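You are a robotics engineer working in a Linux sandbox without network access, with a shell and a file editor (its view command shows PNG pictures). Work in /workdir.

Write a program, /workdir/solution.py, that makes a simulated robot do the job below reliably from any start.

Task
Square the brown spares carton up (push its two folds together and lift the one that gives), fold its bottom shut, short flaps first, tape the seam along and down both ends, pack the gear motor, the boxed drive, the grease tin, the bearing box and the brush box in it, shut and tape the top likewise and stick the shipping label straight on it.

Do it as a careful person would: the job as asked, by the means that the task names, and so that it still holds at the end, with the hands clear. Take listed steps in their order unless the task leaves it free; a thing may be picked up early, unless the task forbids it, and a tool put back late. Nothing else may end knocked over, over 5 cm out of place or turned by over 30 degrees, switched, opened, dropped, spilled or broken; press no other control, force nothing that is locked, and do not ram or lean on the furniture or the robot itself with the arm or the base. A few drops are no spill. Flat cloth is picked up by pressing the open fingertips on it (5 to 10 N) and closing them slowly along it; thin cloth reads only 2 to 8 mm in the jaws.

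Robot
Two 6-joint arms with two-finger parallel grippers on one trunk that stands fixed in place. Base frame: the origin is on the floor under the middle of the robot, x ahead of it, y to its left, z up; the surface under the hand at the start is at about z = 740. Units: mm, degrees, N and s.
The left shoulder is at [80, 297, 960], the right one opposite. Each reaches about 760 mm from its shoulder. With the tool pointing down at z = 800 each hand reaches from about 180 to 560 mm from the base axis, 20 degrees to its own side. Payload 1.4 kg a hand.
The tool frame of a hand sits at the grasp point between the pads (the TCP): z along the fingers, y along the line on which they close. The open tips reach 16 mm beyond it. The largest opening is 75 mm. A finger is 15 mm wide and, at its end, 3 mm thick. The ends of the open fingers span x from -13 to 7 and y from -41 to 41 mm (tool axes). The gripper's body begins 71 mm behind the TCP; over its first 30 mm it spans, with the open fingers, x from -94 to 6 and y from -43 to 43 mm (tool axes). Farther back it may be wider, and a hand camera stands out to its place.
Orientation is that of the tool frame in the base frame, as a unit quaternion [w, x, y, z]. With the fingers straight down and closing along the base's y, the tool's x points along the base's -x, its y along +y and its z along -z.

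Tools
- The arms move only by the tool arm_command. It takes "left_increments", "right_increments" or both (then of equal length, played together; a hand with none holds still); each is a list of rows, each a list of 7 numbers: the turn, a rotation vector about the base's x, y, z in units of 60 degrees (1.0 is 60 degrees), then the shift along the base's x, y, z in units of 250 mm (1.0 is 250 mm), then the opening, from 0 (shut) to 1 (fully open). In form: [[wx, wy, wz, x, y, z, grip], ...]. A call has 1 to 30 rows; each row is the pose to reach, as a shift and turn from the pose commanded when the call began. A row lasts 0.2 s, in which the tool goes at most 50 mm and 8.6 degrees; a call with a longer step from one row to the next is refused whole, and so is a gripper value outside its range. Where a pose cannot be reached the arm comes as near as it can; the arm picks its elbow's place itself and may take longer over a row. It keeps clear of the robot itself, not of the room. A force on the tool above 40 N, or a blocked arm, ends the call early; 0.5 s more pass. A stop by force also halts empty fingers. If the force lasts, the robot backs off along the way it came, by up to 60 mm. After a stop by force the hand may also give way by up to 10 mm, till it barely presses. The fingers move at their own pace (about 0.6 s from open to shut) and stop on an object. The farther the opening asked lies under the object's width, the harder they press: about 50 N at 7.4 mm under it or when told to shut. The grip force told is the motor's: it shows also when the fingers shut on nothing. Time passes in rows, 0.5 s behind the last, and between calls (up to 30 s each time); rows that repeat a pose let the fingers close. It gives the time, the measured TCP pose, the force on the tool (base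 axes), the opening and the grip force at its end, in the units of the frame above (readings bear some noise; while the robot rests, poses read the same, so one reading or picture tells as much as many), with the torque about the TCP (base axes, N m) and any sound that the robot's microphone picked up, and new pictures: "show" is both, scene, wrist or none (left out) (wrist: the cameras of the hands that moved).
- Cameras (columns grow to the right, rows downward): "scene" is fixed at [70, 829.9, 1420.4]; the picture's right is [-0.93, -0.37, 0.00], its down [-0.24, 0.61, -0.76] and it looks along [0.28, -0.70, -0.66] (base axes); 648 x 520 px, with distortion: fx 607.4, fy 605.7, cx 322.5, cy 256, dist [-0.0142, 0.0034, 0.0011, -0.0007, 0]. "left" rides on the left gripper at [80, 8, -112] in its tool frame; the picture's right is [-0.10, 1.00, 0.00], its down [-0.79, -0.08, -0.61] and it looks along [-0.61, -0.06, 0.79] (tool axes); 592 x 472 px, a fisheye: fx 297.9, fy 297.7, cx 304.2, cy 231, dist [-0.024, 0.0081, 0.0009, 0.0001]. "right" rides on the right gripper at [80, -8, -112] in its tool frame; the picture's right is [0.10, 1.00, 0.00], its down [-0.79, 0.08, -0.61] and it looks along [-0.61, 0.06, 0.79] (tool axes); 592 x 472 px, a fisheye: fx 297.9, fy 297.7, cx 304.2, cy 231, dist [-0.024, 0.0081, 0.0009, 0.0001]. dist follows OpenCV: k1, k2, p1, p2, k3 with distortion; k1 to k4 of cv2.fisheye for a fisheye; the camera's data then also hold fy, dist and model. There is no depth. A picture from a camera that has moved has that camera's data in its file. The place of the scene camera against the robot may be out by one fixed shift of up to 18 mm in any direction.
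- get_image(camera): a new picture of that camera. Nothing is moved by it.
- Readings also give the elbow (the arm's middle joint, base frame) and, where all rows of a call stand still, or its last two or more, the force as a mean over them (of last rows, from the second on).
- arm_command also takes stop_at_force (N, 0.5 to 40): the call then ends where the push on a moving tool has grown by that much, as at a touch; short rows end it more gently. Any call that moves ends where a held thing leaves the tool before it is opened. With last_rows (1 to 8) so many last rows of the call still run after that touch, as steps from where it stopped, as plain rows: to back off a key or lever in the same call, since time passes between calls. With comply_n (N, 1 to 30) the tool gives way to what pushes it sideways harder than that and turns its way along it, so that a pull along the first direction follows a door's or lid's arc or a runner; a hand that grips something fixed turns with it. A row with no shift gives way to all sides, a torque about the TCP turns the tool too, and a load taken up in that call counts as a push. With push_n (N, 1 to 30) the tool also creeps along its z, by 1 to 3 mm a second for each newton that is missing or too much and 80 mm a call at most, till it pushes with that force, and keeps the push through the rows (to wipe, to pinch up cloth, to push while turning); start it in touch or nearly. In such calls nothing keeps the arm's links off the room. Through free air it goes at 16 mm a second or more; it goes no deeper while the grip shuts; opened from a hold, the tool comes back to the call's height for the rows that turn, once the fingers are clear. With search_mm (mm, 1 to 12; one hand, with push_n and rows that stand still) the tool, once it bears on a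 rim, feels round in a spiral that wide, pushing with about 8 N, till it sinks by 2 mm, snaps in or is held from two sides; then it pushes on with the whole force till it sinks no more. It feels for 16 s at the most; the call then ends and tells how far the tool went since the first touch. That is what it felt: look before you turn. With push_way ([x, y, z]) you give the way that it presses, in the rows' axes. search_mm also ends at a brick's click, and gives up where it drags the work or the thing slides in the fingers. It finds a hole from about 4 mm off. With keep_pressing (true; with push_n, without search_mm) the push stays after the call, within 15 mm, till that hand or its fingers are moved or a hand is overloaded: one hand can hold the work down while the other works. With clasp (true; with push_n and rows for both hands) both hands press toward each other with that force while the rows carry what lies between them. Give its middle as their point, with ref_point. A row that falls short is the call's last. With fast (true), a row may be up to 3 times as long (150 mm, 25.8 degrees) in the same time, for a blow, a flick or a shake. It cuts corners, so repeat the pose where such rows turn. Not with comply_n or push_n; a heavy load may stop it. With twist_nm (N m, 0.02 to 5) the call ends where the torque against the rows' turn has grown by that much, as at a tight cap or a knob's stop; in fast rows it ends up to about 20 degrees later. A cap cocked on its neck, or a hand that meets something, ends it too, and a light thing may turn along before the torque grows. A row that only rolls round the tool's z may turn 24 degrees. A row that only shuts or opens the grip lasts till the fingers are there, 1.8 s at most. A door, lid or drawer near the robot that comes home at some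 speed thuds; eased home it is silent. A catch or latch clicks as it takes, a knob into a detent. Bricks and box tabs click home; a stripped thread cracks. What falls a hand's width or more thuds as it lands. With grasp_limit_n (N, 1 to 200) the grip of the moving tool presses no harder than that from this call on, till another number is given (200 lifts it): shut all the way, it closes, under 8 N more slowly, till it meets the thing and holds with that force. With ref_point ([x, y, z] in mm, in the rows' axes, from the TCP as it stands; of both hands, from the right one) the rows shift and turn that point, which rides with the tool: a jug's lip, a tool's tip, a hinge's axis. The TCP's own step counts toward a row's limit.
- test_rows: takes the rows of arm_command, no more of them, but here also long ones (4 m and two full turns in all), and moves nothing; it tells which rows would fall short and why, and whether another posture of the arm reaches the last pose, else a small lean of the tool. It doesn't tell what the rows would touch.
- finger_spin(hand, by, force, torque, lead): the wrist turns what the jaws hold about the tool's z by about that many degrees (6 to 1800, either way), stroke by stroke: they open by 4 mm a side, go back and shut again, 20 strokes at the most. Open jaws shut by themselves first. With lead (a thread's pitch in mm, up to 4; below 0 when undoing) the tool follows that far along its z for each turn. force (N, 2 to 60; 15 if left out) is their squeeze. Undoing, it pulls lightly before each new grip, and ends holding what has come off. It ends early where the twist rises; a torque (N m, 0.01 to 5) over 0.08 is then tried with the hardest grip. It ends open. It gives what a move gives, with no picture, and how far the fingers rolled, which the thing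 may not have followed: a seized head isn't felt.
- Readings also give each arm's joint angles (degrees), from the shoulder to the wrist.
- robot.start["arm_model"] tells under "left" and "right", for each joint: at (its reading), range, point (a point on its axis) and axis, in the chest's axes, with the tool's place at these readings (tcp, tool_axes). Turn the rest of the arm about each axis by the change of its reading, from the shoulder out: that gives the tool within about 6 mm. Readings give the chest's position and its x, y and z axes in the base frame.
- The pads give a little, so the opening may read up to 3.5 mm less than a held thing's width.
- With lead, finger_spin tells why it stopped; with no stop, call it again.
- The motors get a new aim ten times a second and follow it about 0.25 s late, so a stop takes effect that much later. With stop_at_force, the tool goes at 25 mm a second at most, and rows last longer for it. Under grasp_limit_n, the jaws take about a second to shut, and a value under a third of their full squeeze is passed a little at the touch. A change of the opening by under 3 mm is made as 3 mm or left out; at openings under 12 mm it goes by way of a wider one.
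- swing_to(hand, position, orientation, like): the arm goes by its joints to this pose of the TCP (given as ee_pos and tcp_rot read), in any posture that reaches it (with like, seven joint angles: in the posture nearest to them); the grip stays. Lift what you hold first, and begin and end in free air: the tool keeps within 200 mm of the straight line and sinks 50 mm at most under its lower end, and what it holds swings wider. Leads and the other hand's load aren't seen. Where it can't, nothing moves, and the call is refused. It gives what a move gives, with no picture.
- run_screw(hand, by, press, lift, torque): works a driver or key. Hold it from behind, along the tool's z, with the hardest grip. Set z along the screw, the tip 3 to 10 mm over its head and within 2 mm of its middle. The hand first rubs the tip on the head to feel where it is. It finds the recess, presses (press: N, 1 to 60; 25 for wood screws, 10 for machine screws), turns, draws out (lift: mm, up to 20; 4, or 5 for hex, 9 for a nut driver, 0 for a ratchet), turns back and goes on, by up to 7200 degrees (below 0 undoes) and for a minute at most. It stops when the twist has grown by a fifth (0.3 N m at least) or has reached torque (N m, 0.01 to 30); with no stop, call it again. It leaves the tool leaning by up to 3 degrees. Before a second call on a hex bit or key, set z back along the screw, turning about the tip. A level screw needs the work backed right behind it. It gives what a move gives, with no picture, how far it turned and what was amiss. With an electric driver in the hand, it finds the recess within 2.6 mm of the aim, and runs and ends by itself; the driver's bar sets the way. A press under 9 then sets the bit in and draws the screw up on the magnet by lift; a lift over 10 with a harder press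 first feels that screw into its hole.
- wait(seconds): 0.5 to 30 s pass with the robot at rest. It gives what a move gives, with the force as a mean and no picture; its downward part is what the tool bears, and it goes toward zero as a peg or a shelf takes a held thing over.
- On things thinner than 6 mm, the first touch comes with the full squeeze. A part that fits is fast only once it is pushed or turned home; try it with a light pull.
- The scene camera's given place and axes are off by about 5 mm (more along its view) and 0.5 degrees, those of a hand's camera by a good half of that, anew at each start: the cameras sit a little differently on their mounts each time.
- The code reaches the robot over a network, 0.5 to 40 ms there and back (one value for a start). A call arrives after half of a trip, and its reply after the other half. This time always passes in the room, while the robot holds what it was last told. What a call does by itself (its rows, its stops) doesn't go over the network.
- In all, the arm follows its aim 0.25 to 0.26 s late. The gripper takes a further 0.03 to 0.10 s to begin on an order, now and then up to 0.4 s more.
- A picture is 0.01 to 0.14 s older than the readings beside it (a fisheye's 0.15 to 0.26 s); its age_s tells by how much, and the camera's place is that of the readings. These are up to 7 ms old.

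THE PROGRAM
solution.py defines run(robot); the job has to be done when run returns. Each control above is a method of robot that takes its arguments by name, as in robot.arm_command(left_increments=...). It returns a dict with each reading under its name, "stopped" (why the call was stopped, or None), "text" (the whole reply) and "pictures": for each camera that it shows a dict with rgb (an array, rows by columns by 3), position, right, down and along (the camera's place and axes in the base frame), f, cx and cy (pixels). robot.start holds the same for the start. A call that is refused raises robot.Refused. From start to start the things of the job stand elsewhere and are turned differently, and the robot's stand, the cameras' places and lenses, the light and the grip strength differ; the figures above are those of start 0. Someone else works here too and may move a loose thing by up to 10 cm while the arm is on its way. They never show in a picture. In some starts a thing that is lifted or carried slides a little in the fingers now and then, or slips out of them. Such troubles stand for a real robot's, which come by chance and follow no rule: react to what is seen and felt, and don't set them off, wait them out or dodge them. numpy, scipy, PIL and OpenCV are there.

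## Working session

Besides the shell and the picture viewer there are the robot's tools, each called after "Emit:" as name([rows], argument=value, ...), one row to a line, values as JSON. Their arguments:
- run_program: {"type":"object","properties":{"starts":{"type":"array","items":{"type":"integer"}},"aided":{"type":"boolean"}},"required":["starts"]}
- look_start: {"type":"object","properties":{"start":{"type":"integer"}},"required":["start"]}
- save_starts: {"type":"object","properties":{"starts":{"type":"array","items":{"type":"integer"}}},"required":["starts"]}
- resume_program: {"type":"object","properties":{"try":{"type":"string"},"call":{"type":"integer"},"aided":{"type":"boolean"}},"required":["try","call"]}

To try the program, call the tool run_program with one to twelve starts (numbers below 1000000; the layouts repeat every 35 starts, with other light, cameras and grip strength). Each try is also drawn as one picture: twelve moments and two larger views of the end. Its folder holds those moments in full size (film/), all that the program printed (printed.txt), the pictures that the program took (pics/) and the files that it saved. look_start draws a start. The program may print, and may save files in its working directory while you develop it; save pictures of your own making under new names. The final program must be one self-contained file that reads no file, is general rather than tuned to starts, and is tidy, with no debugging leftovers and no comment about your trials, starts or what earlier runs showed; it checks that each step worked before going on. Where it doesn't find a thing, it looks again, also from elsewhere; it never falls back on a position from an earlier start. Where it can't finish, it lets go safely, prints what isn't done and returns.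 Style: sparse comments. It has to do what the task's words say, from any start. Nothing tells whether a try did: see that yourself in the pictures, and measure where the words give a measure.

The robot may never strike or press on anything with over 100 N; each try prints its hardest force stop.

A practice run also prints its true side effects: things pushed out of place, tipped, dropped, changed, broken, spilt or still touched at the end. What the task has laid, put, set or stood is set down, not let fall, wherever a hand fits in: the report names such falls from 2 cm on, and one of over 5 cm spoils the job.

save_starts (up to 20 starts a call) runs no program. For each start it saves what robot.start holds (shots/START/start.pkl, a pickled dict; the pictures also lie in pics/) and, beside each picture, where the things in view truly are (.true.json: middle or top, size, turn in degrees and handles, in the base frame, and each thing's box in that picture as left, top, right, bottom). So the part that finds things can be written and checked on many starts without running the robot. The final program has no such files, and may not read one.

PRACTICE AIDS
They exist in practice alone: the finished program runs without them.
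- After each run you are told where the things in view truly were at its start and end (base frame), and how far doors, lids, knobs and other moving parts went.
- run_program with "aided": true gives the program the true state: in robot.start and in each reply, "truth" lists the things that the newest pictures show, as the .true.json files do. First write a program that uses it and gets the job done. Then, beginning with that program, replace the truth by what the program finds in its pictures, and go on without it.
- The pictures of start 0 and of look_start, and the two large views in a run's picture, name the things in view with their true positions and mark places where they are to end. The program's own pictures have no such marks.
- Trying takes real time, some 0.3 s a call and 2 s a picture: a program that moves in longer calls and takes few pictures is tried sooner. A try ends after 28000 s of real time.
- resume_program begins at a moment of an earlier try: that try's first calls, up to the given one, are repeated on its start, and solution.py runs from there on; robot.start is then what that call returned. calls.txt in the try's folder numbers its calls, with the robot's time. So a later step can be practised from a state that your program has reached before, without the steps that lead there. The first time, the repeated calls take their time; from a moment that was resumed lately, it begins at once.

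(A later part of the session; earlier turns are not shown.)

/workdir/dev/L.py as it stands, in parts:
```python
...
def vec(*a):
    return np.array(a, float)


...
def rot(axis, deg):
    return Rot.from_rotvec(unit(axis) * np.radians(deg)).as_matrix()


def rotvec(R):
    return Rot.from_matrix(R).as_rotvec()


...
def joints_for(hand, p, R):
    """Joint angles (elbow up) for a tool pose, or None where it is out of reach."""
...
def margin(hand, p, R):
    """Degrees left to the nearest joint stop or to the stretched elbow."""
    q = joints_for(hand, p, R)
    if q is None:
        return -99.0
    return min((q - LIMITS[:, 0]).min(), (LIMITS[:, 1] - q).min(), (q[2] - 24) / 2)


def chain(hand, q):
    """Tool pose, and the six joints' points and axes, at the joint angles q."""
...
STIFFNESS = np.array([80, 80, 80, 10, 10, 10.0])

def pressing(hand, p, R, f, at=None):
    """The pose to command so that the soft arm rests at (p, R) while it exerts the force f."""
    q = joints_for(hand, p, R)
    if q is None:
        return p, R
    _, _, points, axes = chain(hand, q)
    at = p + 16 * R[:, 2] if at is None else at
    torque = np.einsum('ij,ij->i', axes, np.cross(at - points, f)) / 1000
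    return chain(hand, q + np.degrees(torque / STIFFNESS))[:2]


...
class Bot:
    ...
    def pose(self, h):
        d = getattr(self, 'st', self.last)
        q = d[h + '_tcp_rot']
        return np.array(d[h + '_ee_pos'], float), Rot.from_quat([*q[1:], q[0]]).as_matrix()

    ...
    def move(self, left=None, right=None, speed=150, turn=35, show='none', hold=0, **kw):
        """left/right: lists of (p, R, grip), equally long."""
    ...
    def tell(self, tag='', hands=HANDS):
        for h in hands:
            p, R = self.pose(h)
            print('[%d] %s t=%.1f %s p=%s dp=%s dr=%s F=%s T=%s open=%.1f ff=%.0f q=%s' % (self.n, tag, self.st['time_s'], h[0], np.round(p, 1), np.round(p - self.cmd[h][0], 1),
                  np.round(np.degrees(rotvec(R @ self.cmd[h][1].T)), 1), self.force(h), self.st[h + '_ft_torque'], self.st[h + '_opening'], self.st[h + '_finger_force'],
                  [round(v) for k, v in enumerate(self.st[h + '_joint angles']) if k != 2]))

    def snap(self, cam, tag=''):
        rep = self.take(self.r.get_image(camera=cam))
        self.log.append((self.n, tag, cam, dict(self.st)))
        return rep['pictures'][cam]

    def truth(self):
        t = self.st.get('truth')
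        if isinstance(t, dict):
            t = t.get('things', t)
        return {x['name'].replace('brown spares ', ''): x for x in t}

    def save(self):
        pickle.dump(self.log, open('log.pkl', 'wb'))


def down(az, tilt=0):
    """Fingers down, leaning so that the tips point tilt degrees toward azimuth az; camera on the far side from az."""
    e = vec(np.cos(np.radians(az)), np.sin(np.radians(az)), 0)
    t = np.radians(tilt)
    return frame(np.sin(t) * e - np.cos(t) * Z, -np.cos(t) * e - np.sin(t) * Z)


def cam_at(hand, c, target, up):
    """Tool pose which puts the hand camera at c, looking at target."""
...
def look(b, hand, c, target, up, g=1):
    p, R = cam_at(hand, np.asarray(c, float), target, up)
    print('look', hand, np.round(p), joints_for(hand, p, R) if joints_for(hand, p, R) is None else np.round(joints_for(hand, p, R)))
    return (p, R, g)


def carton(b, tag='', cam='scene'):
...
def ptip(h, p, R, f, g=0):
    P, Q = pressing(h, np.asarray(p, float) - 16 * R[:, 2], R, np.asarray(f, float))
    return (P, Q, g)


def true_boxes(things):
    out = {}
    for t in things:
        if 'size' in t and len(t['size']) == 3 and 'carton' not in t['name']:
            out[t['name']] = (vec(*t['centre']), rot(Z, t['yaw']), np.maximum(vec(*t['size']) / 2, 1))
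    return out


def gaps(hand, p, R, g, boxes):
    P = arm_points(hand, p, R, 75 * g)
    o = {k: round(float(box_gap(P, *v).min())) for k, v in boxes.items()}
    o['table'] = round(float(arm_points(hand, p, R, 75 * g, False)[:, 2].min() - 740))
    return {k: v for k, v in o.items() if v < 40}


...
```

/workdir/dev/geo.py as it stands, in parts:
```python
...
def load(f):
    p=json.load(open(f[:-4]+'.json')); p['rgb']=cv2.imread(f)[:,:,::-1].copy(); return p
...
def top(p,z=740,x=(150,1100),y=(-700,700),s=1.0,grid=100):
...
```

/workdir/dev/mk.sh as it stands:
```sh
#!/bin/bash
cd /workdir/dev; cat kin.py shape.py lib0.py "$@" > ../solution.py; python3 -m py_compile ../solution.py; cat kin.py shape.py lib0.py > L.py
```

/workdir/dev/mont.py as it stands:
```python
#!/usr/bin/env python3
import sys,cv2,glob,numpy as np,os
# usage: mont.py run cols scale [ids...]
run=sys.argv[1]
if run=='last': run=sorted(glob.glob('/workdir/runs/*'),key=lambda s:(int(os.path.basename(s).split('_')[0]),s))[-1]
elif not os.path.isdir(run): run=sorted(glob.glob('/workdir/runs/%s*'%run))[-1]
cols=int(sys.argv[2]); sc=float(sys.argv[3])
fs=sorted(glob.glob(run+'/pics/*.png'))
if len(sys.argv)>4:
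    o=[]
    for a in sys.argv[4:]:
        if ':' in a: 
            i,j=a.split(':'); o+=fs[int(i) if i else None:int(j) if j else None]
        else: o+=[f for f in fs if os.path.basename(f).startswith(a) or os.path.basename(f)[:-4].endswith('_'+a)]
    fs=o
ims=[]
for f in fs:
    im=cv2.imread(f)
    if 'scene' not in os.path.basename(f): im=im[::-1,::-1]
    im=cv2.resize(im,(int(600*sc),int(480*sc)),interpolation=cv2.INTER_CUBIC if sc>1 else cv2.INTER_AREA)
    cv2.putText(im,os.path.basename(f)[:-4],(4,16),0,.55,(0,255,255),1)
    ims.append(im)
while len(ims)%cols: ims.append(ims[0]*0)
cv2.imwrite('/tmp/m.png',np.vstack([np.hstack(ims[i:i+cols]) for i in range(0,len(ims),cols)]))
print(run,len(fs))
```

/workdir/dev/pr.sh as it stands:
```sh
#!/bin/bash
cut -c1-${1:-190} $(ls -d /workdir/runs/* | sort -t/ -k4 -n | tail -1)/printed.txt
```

View /tmp/m.png

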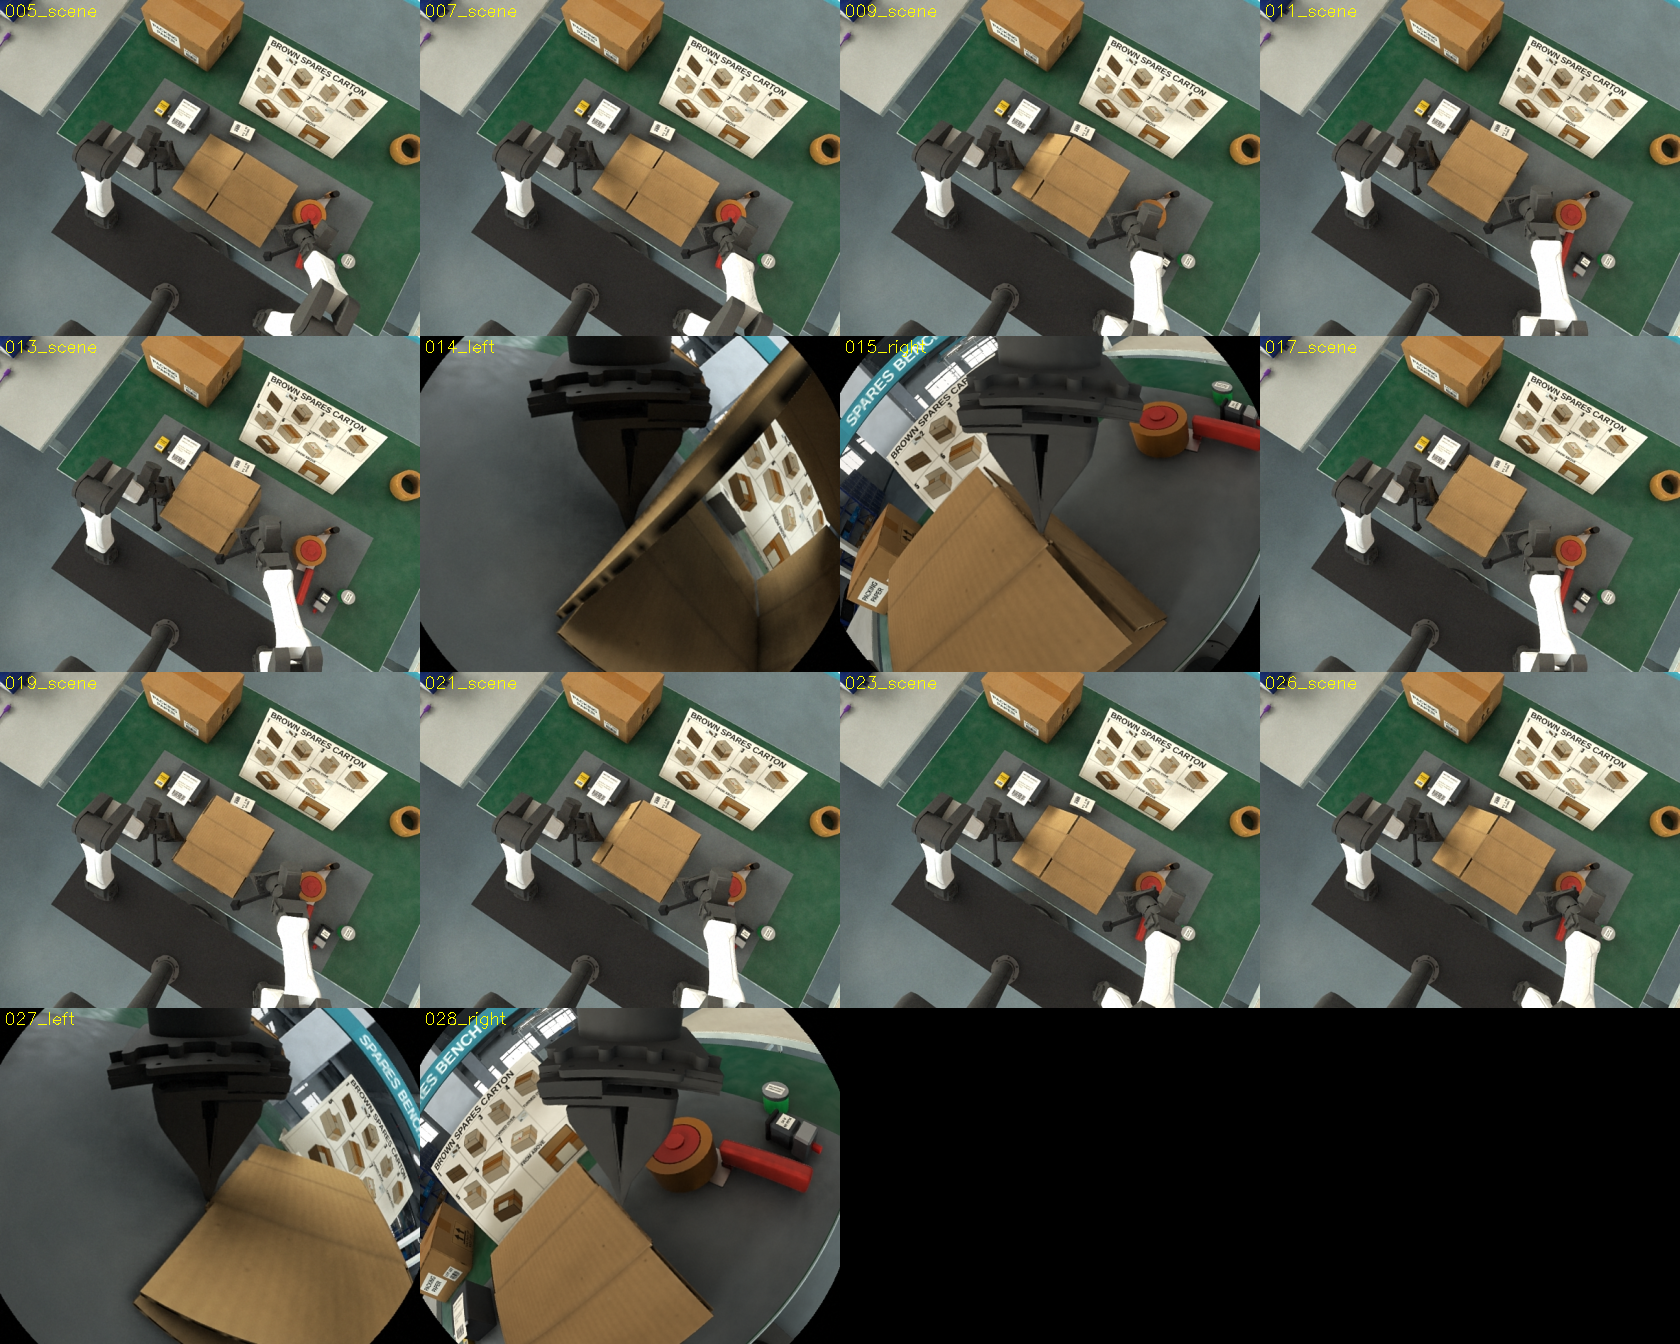

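```bash
cd /workdir; ls runs/005_start5/pics runs/006_start5/pics runs/007_start5/pics | grep png | tr '\n' ' '; dev/mont.py runs/006_start5 3 0.8 3:
```

```text
000_left.png 000_right.png 000_scene.png 003_right.png 006_right.png 008_right.png 011_right.png 013_right.png 017_right.png 019_left.png 022_left.png 023_scene.png 000_left.png 000_right.png 000_scene.png 003_right.png 006_right.png 010_right.png 013_right.png 016_right.png 018_left.png 020_left.png 023_left.png 024_scene.png 000_left.png 000_right.png 000_scene.png 003_left.png 004_right.png 007_scene.png 009_scene.png 011_scene.png 013_scene.png 015_scene.png 016_left.png 017_right.png 019_scene.png 022_scene.png runs/006_start5 9
```

View /tmp/m.png

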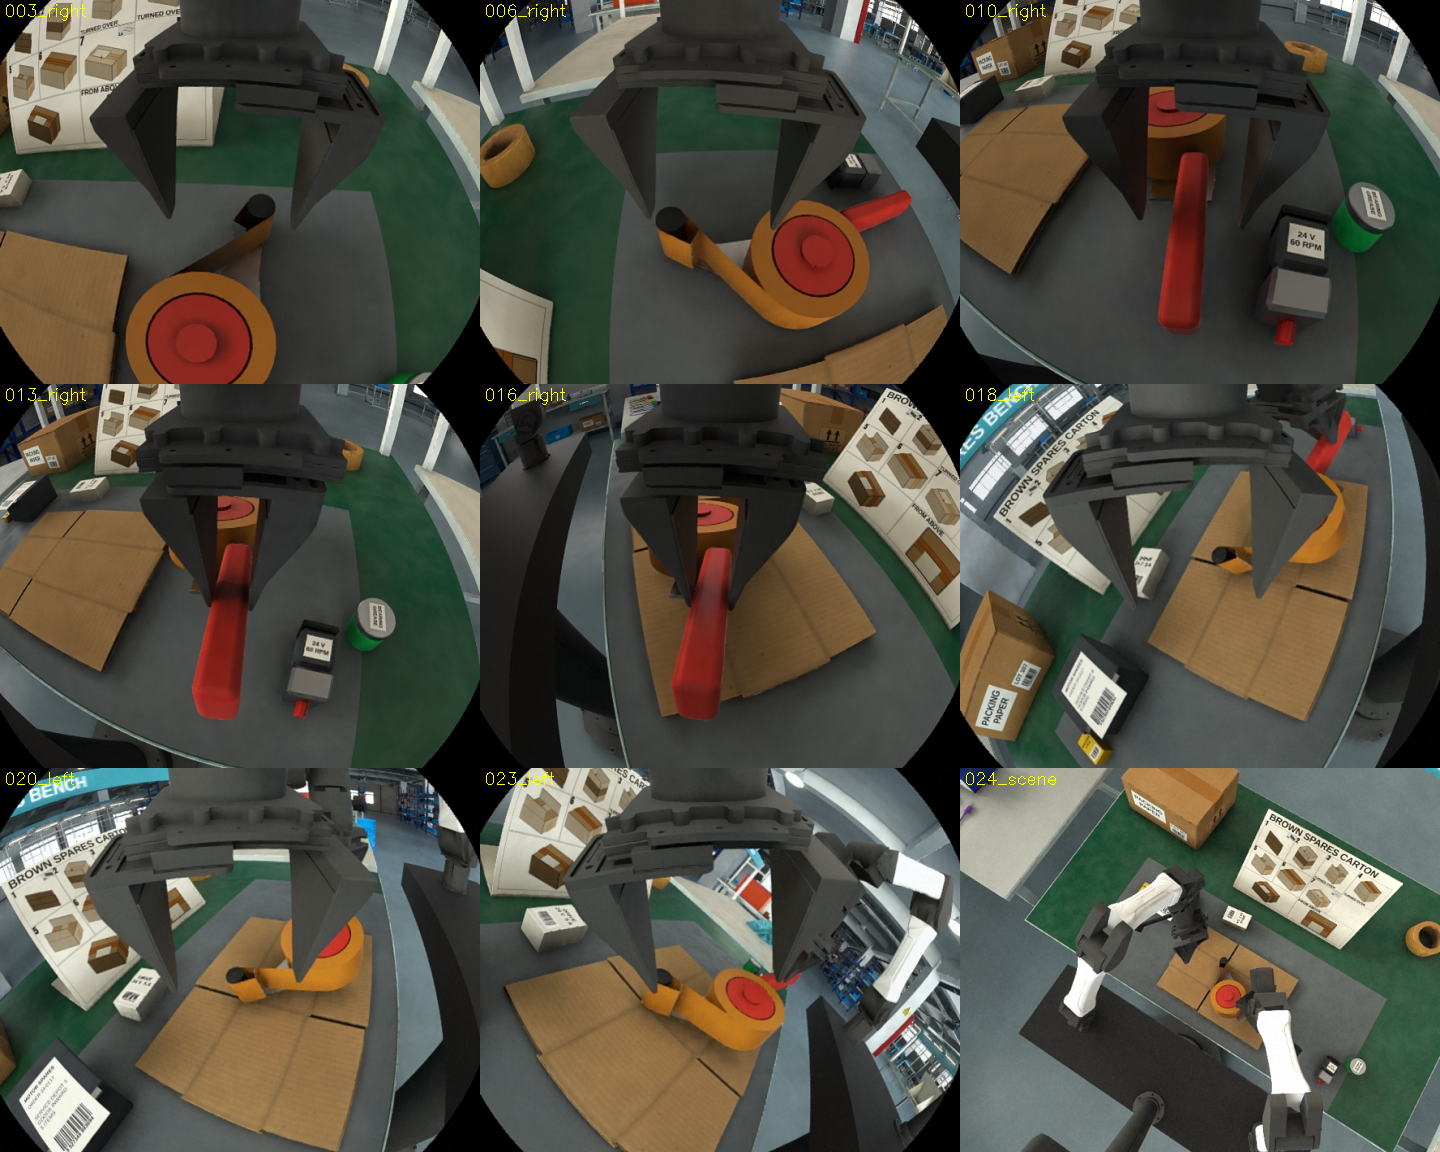

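```bash
cd /workdir/dev; cat > /tmp/t.py <<'EOF'
import sys; sys.path.insert(0,'/workdir/dev')
from geo import *
o=[]
for f,(u,v) in [('006_start5/pics/003_right',(245,235)),('006_start5/pics/006_right',(215,245)),('006_start5/pics/020_left',(265,215)),('006_start5/pics/023_left',(205,230)),('006_start5/pics/018_left',(280,175))]:
    im=cv2.imread('/workdir/runs/'+f+'.png')[::-1,::-1]
    u=int(u*592/480); v=int(v*472/384)
    o.append(cv2.resize(im[v-55:v+55,u-60:u+60],None,fx=4,fy=4,interpolation=cv2.INTER_CUBIC))
p=load('/workdir/runs/006_start5/pics/003_right.png')
t=top(p,794,x=(380,600),y=(-420,-180),s=2,grid=0)
o.append(t[:,:,::-1])
cv2.imwrite('/tmp/m.png',np.vstack([np.hstack(o[:3]),np.hstack(o[3:])]))
EOF
python3 /tmp/t.py
```

```text
(no output)
```

View /tmp/m.png

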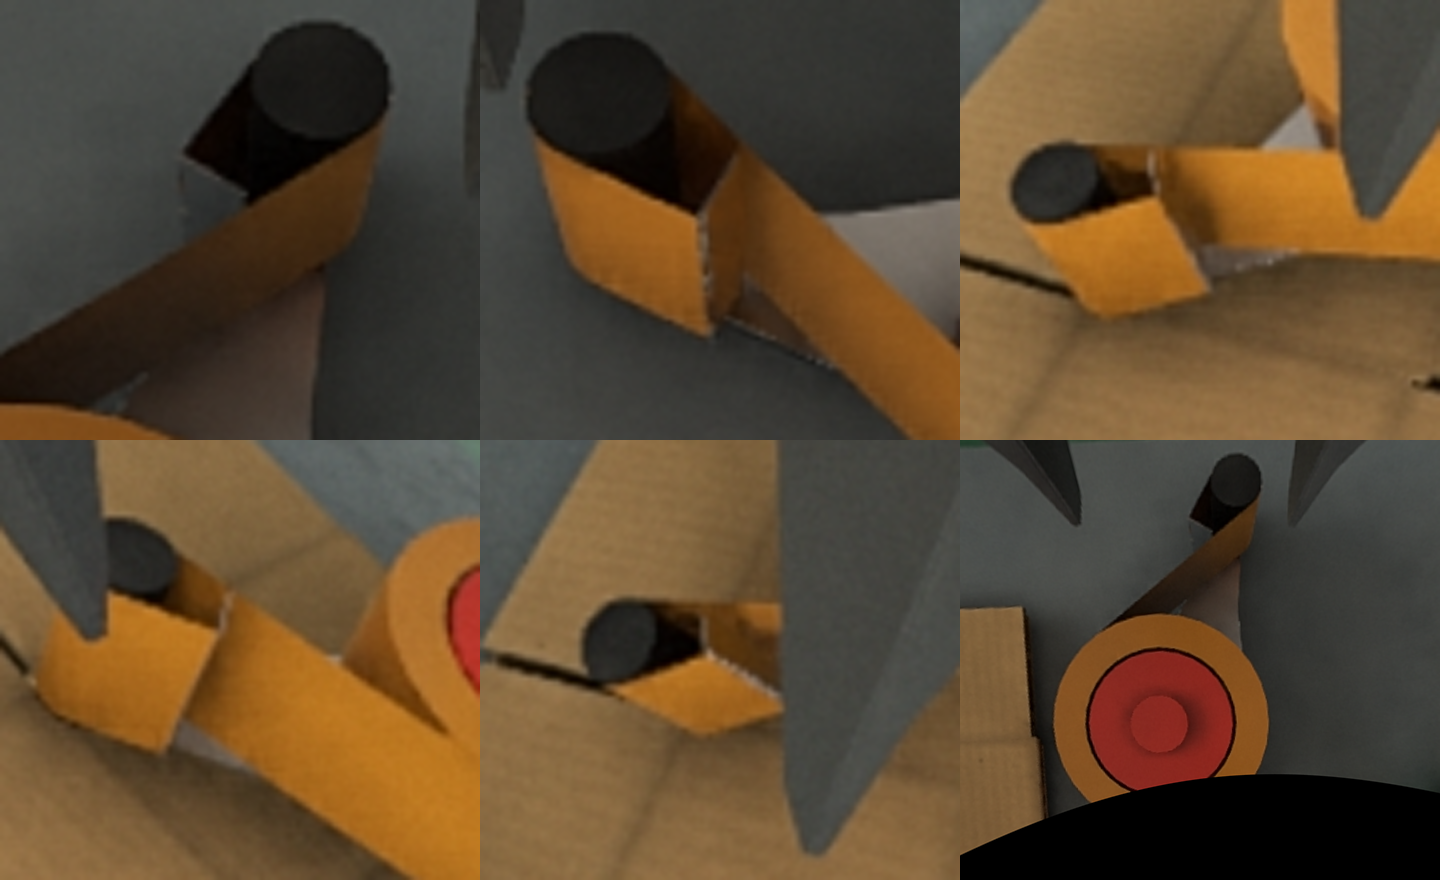

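```bash
cd /workdir/dev; cat > /tmp/t.py <<'EOF'
import sys; sys.path.insert(0,'/workdir/dev')
from L import *
ROLLER=vec(141,-50,0)
def gunR(lead,lam):
    t=np.radians(lam); up=Z
    x=-np.cos(t)*up-np.sin(t)*lead; y=np.sin(t)*up-np.cos(t)*lead
    return np.column_stack([x,y,np.cross(x,y)])
def toolpose(c,lead,lam,beta,flip,gx=-55):
    G=gunR(lead,lam); Rg=down(0,beta)
    if flip: Rg=Rg@rot(Z,180)
    return c+G@(vec(gx,-17,-8)-ROLLER),G@Rg
def path(C,psi,H,first):
    l=-vec(np.cos(np.radians(psi)),np.sin(np.radians(psi)),0); c=vec(*C,H)
    P=[(-128,-45,10),(-128,12,10),(-50,12,30)] if first else [(-110,12,45),(-110,50,45)]
    P+=[(0,12,45),(128,12,48),(128,-55,48),(128,-55,25)]
    return [(c+s*l+u*Z,l,lam) for s,u,lam in P]
for first in (1,0):
  for flip in (0,):
    for x in (320,370,420,470,520):
      best=[]
      for beta in (0,15,30,45):
        for psi in range(-60,91,10):
          for y in range(-150,151,50):
            m=min(margin('right',*toolpose(c,l,lam,beta,flip)) for H in (841,921) for c,l,lam in path((x,y),psi,H,first))
            best.append((round(m),beta,psi,y))
      best.sort(reverse=True); print(first,flip,x,best[:7])
EOF
time python3 /tmp/t.py
```

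```text
1 0 320 [(-1, 15, 20, -50), (-6, 30, 20, -50), (-9, 30, 20, 0), (-13, 15, 20, 50), (-16, 30, 10, 0), (-20, 15, 20, 100), (-21, 30, 10, 50)]
1 0 370 [(0, 30, 0, -150), (-6, 15, 0, -150), (-7, 15, 10, -100), (-9, 30, 10, -50), (-10, 30, 10, 0), (-15, 30, 0, -50), (-17, 15, 10, 0)]
1 0 420 [(-11, 30, -10, -150), (-14, 15, 0, -100), (-15, 30, -10, -100), (-16, 15, 0, -50), (-21, 30, -20, -150), (-22, 15, 0, 0), (-23, 45, -10, -100)]
1 0 470 [(-9, 15, -10, -150), (-17, 30, -20, -150), (-18, 15, -10, -100), (-23, 15, -20, -150), (-24, 30, -20, -100), (-24, 15, -10, -50), (-27, 15, -10, 0)]
1 0 520 [(-21, 15, -20, -150), (-25, 30, -30, -150), (-26, 15, -20, -100), (-29, 15, -20, -50), (-29, 15, -30, -150), (-30, 30, -30, -100), (-31, 15, -20, 0)]
0 0 320 [(21, 45, 50, 100), (17, 45, 50, 150), (14, 30, 40, 50), (14, 15, 40, 150), (12, 30, 40, 150), (10, 45, 40, 150), (10, 30, 50, 150)]
0 0 370 [(18, 45, 40, 50), (17, 30, 40, 100), (16, 45, 40, 150), (15, 45, 40, 100), (14, 30, 30, 0), (12, 30, 40, 150), (11, 15, 30, 100)]
0 0 420 [(18, 30, 30, 100), (18, 30, 30, 50), (15, 45, 30, 0), (14, 45, 40, 50), (14, 45, 30, 150), (14, 45, 30, 100), (14, 30, 30, 0)]
0 0 470 [(18, 30, 20, -50), (15, 45, 30, 0), (15, 30, 20, 50), (15, 30, 20, 0), (15, 15, 20, 50), (14, 45, 20, -50), (14, 45, 10, -150)]
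0 0 520 [(20, 45, 10, -150), (19, 30, 10, -100), (14, 45, 20, -50), (14, 30, 10, -50), (13, 45, 20, 0), (13, 45, 20, -100), (13, 45, 10, -100)]
real	0m7.173s
user	0m7.204s
sys	0m0.056s
```

```bash
cd /workdir/dev; python3 - <<'EOF'
s=open('kin.py').read()
i=s.index('def pressing')
s=s[:i]+'''def pressing(hand, p, R, *loads):
    """The pose to command so that the soft arm rests at (p, R) while it exerts the loads (force, point)."""
    q = joints_for(hand, p, R)
    if q is None:
        return p, R
    _, _, points, axes = chain(hand, q)
    torque = sum(np.einsum('ij,ij->i', axes, np.cross(at - points, f)) for f, at in loads) / 1000
    return chain(hand, q + np.degrees(torque / STIFFNESS))[:2]
'''
open('kin.py','w').write(s)
s=open('lib0.py').read()
s=s.replace("P, Q = pressing(h, np.asarray(p, float) - 16 * R[:, 2], R, np.asarray(f, float))","P, Q = pressing(h, np.asarray(p, float) - 16 * R[:, 2], R, (np.asarray(f, float), np.asarray(p, float)))")
s+='''

ROLLER = vec(141, -50, 0)
def gunR(lead, lam):
    t = np.radians(lam)
    x = -np.cos(t) * Z - np.sin(t) * lead; y = np.sin(t) * Z - np.cos(t) * lead
    return np.column_stack([x, y, np.cross(x, y)])
def hdir(a):
    return vec(np.cos(np.radians(a)), np.sin(np.radians(a)), 0)
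'''
open('lib0.py','w').write(s)
EOF
cat > e7.py <<'EOF'
def run(robot):
    b = Bot(robot)
    beta = 38
    gp, gR = vec(-55, -17, -10), down(0, beta)
    def gun(c, G, f=(0,0,0), w=3.8):
        p, R = c + G @ (gp - ROLLER), G @ gR
        return (*pressing('right', p, R, (vec(*f), c), (w * Z, c + G @ (vec(20,-10,0) - ROLLER))), 0)
    def roller():
        p, R = b.pose('right'); G = R @ gR.T
        return np.round(p - G @ (gp - ROLLER), 1)
    G0 = rot(Z, 10); c0 = vec(409,-296,769) + G0 @ ROLLER
    p, R, _ = gun(c0, G0, w=0)
    b.move(right=[(p + 110*Z, R, .8)]); b.move(right=[(p, R, .8)], speed=80, hold=1); b.tell('', ['right']); b.snap('right')
    b.move(right=[(p, R, 0)], hold=4); b.tell('', ['right']); b.snap('right')
    b.move(right=[gun(c0 + 5*Z, G0), gun(c0 + 150*Z, G0)], speed=80, hold=1); b.tell('', ['right']); b.snap('right'); b.snap('scene'); print(b.truth().get('red tape gun'))
    lead = -hdir(20); G = gunR(lead, 45); c = vec(470, -20, 765)
    Rm = Rot.from_rotvec(.5 * rotvec(G @ G0.T)).as_matrix() @ G0
    b.move(right=[gun(vec(540,-200,900), Rm), gun(c + 50*Z, G)], hold=1); b.tell('', ['right']); print(roller()); b.snap('right')
    L = look(b, 'left', vec(370, 170, 830), vec(440, -30, 790), Z)
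    b.move(left=[(vec(330,260,950), down(-40,20), 1), L]); b.snap('left'); print(b.truth().get('red tape gun'))
    b.move(right=[gun(c, G), gun(c, G, (0,0,-5))], speed=30, hold=1); b.tell('', ['right']); print(roller()); b.snap('left'); b.snap('right')
    for s in (25, 60, 110):
        b.move(right=[gun(c + s * lead, G, 1.5*lead - 5*Z)], speed=30, hold=1); b.tell('', ['right']); print(roller()); b.snap('left'); carton(b, cam=None)
    b.snap('right')
    b.move(right=[gun(c + 120 * lead + 40*Z, G)], speed=30, hold=1); b.tell('', ['right']); print(roller()); b.snap('left'); carton(b, cam=None)
    b.save()
EOF
./mk.sh e7.py; cat > /tmp/t.py <<'EOF'
import sys; sys.path.insert(0,'/workdir/dev')
from L import *
B=true_boxes(json.load(open('/workdir/shots/5/pics/000_scene.true.json'))['things'])
for c in [(370,170,830),(370,200,850),(330,200,860),(300,150,880)]:
    p,R=cam_at('left',vec(*c),vec(440,-30,790),Z); print(c,np.round(p),joints_for('left',p,R),gaps('left',p,R,1,B))
    p,R=cam_at('left',vec(*c),vec(440,-30,790),-Z); print(c,np.round(p),joints_for('left',p,R),gaps('left',p,R,1,B))
EOF
python3 /tmp/t.py
```

```text
(370, 170, 830) [414.  43. 800.] [ 28.67502466  30.62518514 116.22330079  -0.26311482  63.5495164
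 -28.2644858 ] {}
(370, 170, 830) [415.  41. 809.] [  24.25311786  102.47017333   91.06181281 -139.97272207   49.7977112
 -148.7813207 ] {'table': -121}
(370, 200, 850) [409.  73. 812.] [ 25.63663999  26.95061383 116.31063032   8.6417901   62.79808137
 -34.8050048 ] {}
(370, 200, 850) [409.  71. 821.] [  18.34183613   98.41164697   99.43534333 -145.0036021    41.63133289
 -144.73774301] {'table': -102}
(330, 200, 860) [387.  81. 819.] [ 27.58092836  20.63993165 124.14784415   4.16799487  68.81581518
 -25.21042726] {}
(330, 200, 860) [388.  79. 828.] [  20.53340279   96.12242342  112.37439514 -148.15015379   50.13053922
 -154.21826953] {'table': -84}
(300, 150, 880) [378.  50. 825.] [ 35.67126559  22.20909769 118.02335367  10.02794023  81.62404947
  -8.52139914] {}
(300, 150, 880) [380.  47. 834.] [  31.59090397   90.10359092  124.50626941 -141.7691417    70.3483077
 -168.34434566] {'table': -48}
```

```bash
cd /workdir/dev; sed -i "s/vec(370, 170, 830), vec(440, -30, 790)/vec(380, 185, 830), vec(430, -30, 825)/" e7.py; ./mk.sh e7.py
```

```text
(no output)
```

Emit:
run_program(starts=[5], aided=true)

```text
start 5: the program ran to its end; ended at 30 s after 24 calls; force stops 0; side effects: so gun is still touched; picture: runs/014_start5/film.png
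truly, at the start (base frame, mm): brown spares carton middle [385.0, 80.0, 742.0], turned -90.0 degrees; gear motor middle [311.0, -405.0, 760.0], turned -94.0 degrees; brown spares carton inside top [340.0, 80.0, 823.0], turned -90.0 degrees; boxed drive middle [587.0, 87.0, 756.0], turned -173.0 degrees; grease tin middle [374.0, -472.0, 760.0], turned 178.0 degrees; bearing box middle [252.0, 440.0, 754.0], turned -60.0 degrees; brush box middle [502.0, 400.0, 751.0], turned -91.0 degrees; shipping label middle [505.0, 295.0, 815.0], turned -90.0 degrees; label feeder middle [531.0, 295.0, 777.0], turned -90.0 degrees; brown spares carton left wall middle [385.0, 115.0, 748.0], turned to 2.0 degrees (shut 90.0, open 0.0); red tape gun middle [409.0, -296.0, 769.0], turned 10.0 degrees; brown spares carton left bottom flap middle [298.0, 115.0, 748.0], turned to 0.0 degrees (shut 90.0, open 0.0); brown spares carton left top flap middle [472.0, 115.0, 748.0], turned to 0.0 degrees (shut 90.0, open 0.0); brown spares carton front bottom flap middle [294.0, 80.0, 742.0], turned to 0.0 degrees (shut 90.0, open 0.0); brown spares carton front top flap middle [476.0, 80.0, 742.0], turned to 0.0 degrees (shut 90.0, open 0.0); brown spares carton right bottom flap middle [298.0, -115.0, 745.0], turned to -0.0 degrees (shut 90.0, open 0.0)
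truly, at the end (base frame, mm): gear motor middle [311.0, -405.0, 760.0], turned -94.0 degrees; brown spares carton inside top [340.0, 80.0, 823.0], turned -90.0 degrees; boxed drive middle [587.0, 87.0, 756.0], turned -173.0 degrees; grease tin middle [374.0, -472.0, 760.0], turned 178.0 degrees; bearing box middle [252.0, 440.0, 754.0], turned -60.0 degrees; brush box middle [502.0, 400.0, 751.0], turned -91.0 degrees; shipping label middle [505.0, 295.0, 815.0], turned -90.0 degrees; red tape gun middle [295.0, -89.0, 932.0], turned 20.0 degrees; brown spares carton left wall middle [385.0, 115.0, 748.0], turned to 2.0 degrees (shut 90.0, open 0.0); brown spares carton front top flap middle [476.0, 80.0, 742.0], turned to 0.0 degrees (shut 90.0, open 0.0); brown spares carton left top flap middle [472.0, 115.0, 748.0], turned to 0.0 degrees (shut 90.0, open 0.0); brown spares carton front bottom flap middle [294.0, 80.0, 742.0], turned to 0.0 degrees (shut 90.0, open 0.0); brown spares carton left bottom flap middle [298.0, 115.0, 748.0], turned to 0.0 degrees (shut 90.0, open 0.0); brown spares carton back wall middle [385.0, -80.0, 751.0], turned to 178.0 degrees (shut 90.0, open 0.0); brown spares carton back top flap middle [476.0, -80.0, 751.0], turned to 0.4 degrees (shut 90.0, open 0.0); brown spares carton back bottom flap middle [294.0, -80.0, 751.0], turned to 0.0 degrees (shut 90.0, open 0.0)
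truly, parts that move: brown spares carton left wall turns from 90 (shut) to 0 (open) degrees: 2 at the start, 2 to 2 on the way, 2 at the end; brown spares carton left bottom flap turns from 90 (shut) to 0 (open) degrees: 0 at the start, 0 to 0 on the way, 0 at the end; brown spares carton left top flap turns from 90 (shut) to 0 (open) degrees: 0 at the start, 0 to 0 on the way, 0 at the end; brown spares carton front bottom flap turns from 90 (shut) to 0 (open) degrees: 0 at the start, 0 to 0 on the way, 0 at the end; brown spares carton front top flap turns from 90 (shut) to 0 (open) degrees: 0 at the start, 0 to 0 on the way, 0 at the end; brown spares carton right bottom flap turns from 90 (shut) to 0 (open) degrees: -0 at the start, -0 to -0 on the way, -0 at the end; brown spares carton right wall turns from 90 (shut) to 0 (open) degrees: 2 at the start, 2 to 2 on the way, 2 at the end; brown spares carton back wall turns from 90 (shut) to 0 (open) degrees: 178 at the start, 178 to 178 on the way, 178 at the end
[2]  t=3.9 r p=[ 359.4 -323.2  761.6] dp=[ 1.6 -0.9  2.6] dr=[-0.2 -0.2  0. ] F=[-0.2 -0.6  1.1] T=[0.01, 0.02, -0.01] open=60.0 ff=0 q=[-8, 17, 155, -29, 79, -15]
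[4]  t=5.8 r p=[ 358.8 -323.2  760.5] dp=[ 1.  -0.9  1.5] dr=[-0.2 -0.2  0.2] F=[-1.8 -0.5  5.1] T=[-0.23, 0.01, 0.05] open=22.1 ff=52 q=[-8, 17, 155, -29, 79, -15]
[6]  t=8.9 r p=[ 357.6 -323.5  905.9] dp=[-20.8  -0.9 -23.2] dr=[-0.3  6.3 -0.6] F=[-0.8 -0.6 -4.6] T=[-0.12, 0.29, 0.0] open=21.8 ff=52 q=[-8, -14, 139, 19, 79, -15]
{'name': 'red tape gun', 'centre': [407.0, -297.0, 912.0], 'size': [307.0, 125.0, 58.0], 'yaw': 9.0, 'tilt': 2, 'foot_top_z': [878.0, 945.0], 'handles': [[317.0, -328.0, 913.0]]}
[9]  t=12.7 r p=[360.2 -50.5 976.8] dp=[ -0.7  -3.8 -21.1] dr=[-3.9  4.9 -2.6] F=[-0.6 -1.  -3.3] T=[-0.09, 0.27, 0.02] open=21.8 ff=52 q=[15, 9, 128, 3, 36, 84]
[471.9 -24.1 814.2]
look left [411.  51. 822.] [ 24.  27. 121.  -5.  52. -34.]
{'name': 'red tape gun', 'centre': [412.0, -50.0, 946.0], 'size': [307.0, 125.0, 58.0], 'yaw': 19.0, 'tilt': 90, 'foot_top_z': [790.0, 1103.0], 'handles': [[341.0, -75.0, 1005.0]]}
[13]  t=20.2 r p=[360.9 -50.  929.9] dp=[ 7.5  2.3 13.2] dr=[ 1.3 -5.4  0.9] F=[-0.1 -0.3  2.7] T=[0.04, -0.39, -0.09] open=21.8 ff=52 q=[15, 16, 133, -10, 35, 84]
[475.2 -20.9 769.6]
[16]  t=22.1 r p=[334.  -57.5 930.2] dp=[12.3  4.  17.1] dr=[ 2.3 -8.8  1.6] F=[1.3 1.4 2.9] T=[0.11, -0.55, -0.03] open=21.8 ff=52 q=[15, 12, 139, -12, 34, 84]
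[446.7 -24.5 769.5]
   CARTON   bbf=0 btf=0 bw=178 fbf=0 ftf=0 lbf=0 ltf=0 lw=2
[18]  t=24.1 r p=[300.2 -68.6 930.6] dp=[11.3  4.8 16.6] dr=[ 2.6 -8.1  1.9] F=[1.1 0.6 2.2] T=[0.12, -0.52, -0.02] open=21.8 ff=52 q=[15, 6, 147, -12, 33, 83]
[411.  -34.4 768.9]
   CARTON   bbf=0 btf=0 bw=178 fbf=0 ftf=0 lbf=0 ltf=0 lw=2
[20]  t=26.6 r p=[252.3 -84.5 930.6] dp=[10.2  5.9 15.5] dr=[ 2.6 -7.7  2. ] F=[1.7 0.  3.2] T=[0.19, -0.55, 0.0] open=21.8 ff=52 q=[14, -5, 157, -10, 32, 82]
[362.  -50.  768.2]
   CARTON   bbf=0 btf=0 bw=178 fbf=0 ftf=0 lbf=0 ltf=0 lw=2
[23]  t=29.7 r p=[245.7 -91.6 962.4] dp=[ -2.6  -3.7 -21.4] dr=[-3.7  5.4 -2.3] F=[-0.4  0.3 -3.4] T=[-0.07, 0.25, -0.02] open=21.8 ff=52 q=[13, -16, 154, 6, 34, 81]
[354.6 -64.2 798.1]
   CARTON   bbf=0 btf=0 bw=178 fbf=0 ftf=0 lbf=0 ltf=0 lw=2
```

```bash
cd /workdir; dev/pr.sh 150 | head -14; dev/mont.py last 4 0.7 3:
```

```text
[2]  t=3.9 r p=[ 359.4 -323.2  761.6] dp=[ 1.6 -0.9  2.6] dr=[-0.2 -0.2  0. ] F=[-0.2 -0.6  1.1] T=[0.01, 0.02, -0.01] open=60.0 ff=0 q=[-8, 17, 155, 
[4]  t=5.8 r p=[ 358.8 -323.2  760.5] dp=[ 1.  -0.9  1.5] dr=[-0.2 -0.2  0.2] F=[-1.8 -0.5  5.1] T=[-0.23, 0.01, 0.05] open=22.1 ff=52 q=[-8, 17, 155,
[6]  t=8.9 r p=[ 357.6 -323.5  905.9] dp=[-20.8  -0.9 -23.2] dr=[-0.3  6.3 -0.6] F=[-0.8 -0.6 -4.6] T=[-0.12, 0.29, 0.0] open=21.8 ff=52 q=[-8, -14, 1
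{'name': 'red tape gun', 'centre': [407.0, -297.0, 912.0], 'size': [307.0, 125.0, 58.0], 'yaw': 9.0, 'tilt': 2, 'foot_top_z': [878.0, 945.0], 'handles
[9]  t=12.7 r p=[360.2 -50.5 976.8] dp=[ -0.7  -3.8 -21.1] dr=[-3.9  4.9 -2.6] F=[-0.6 -1.  -3.3] T=[-0.09, 0.27, 0.02] open=21.8 ff=52 q=[15, 9, 128,
[471.9 -24.1 814.2]
look left [411.  51. 822.] [ 24.  27. 121.  -5.  52. -34.]
{'name': 'red tape gun', 'centre': [412.0, -50.0, 946.0], 'size': [307.0, 125.0, 58.0], 'yaw': 19.0, 'tilt': 90, 'foot_top_z': [790.0, 1103.0], 'handl
[13]  t=20.2 r p=[360.9 -50.  929.9] dp=[ 7.5  2.3 13.2] dr=[ 1.3 -5.4  0.9] F=[-0.1 -0.3  2.7] T=[0.04, -0.39, -0.09] open=21.8 ff=52 q=[15, 16, 133,
[475.2 -20.9 769.6]
[16]  t=22.1 r p=[334.  -57.5 930.2] dp=[12.3  4.  17.1] dr=[ 2.3 -8.8  1.6] F=[1.3 1.4 2.9] T=[0.11, -0.55, -0.03] open=21.8 ff=52 q=[15, 12, 139, -1
[446.7 -24.5 769.5]
   CARTON   bbf=0 btf=0 bw=178 fbf=0 ftf=0 lbf=0 ltf=0 lw=2
[18]  t=24.1 r p=[300.2 -68.6 930.6] dp=[11.3  4.8 16.6] dr=[ 2.6 -8.1  1.9] F=[1.1 0.6 2.2] T=[0.12, -0.52, -0.02] open=21.8 ff=52 q=[15, 6, 147, -12
/workdir/runs/014_start5 13
```

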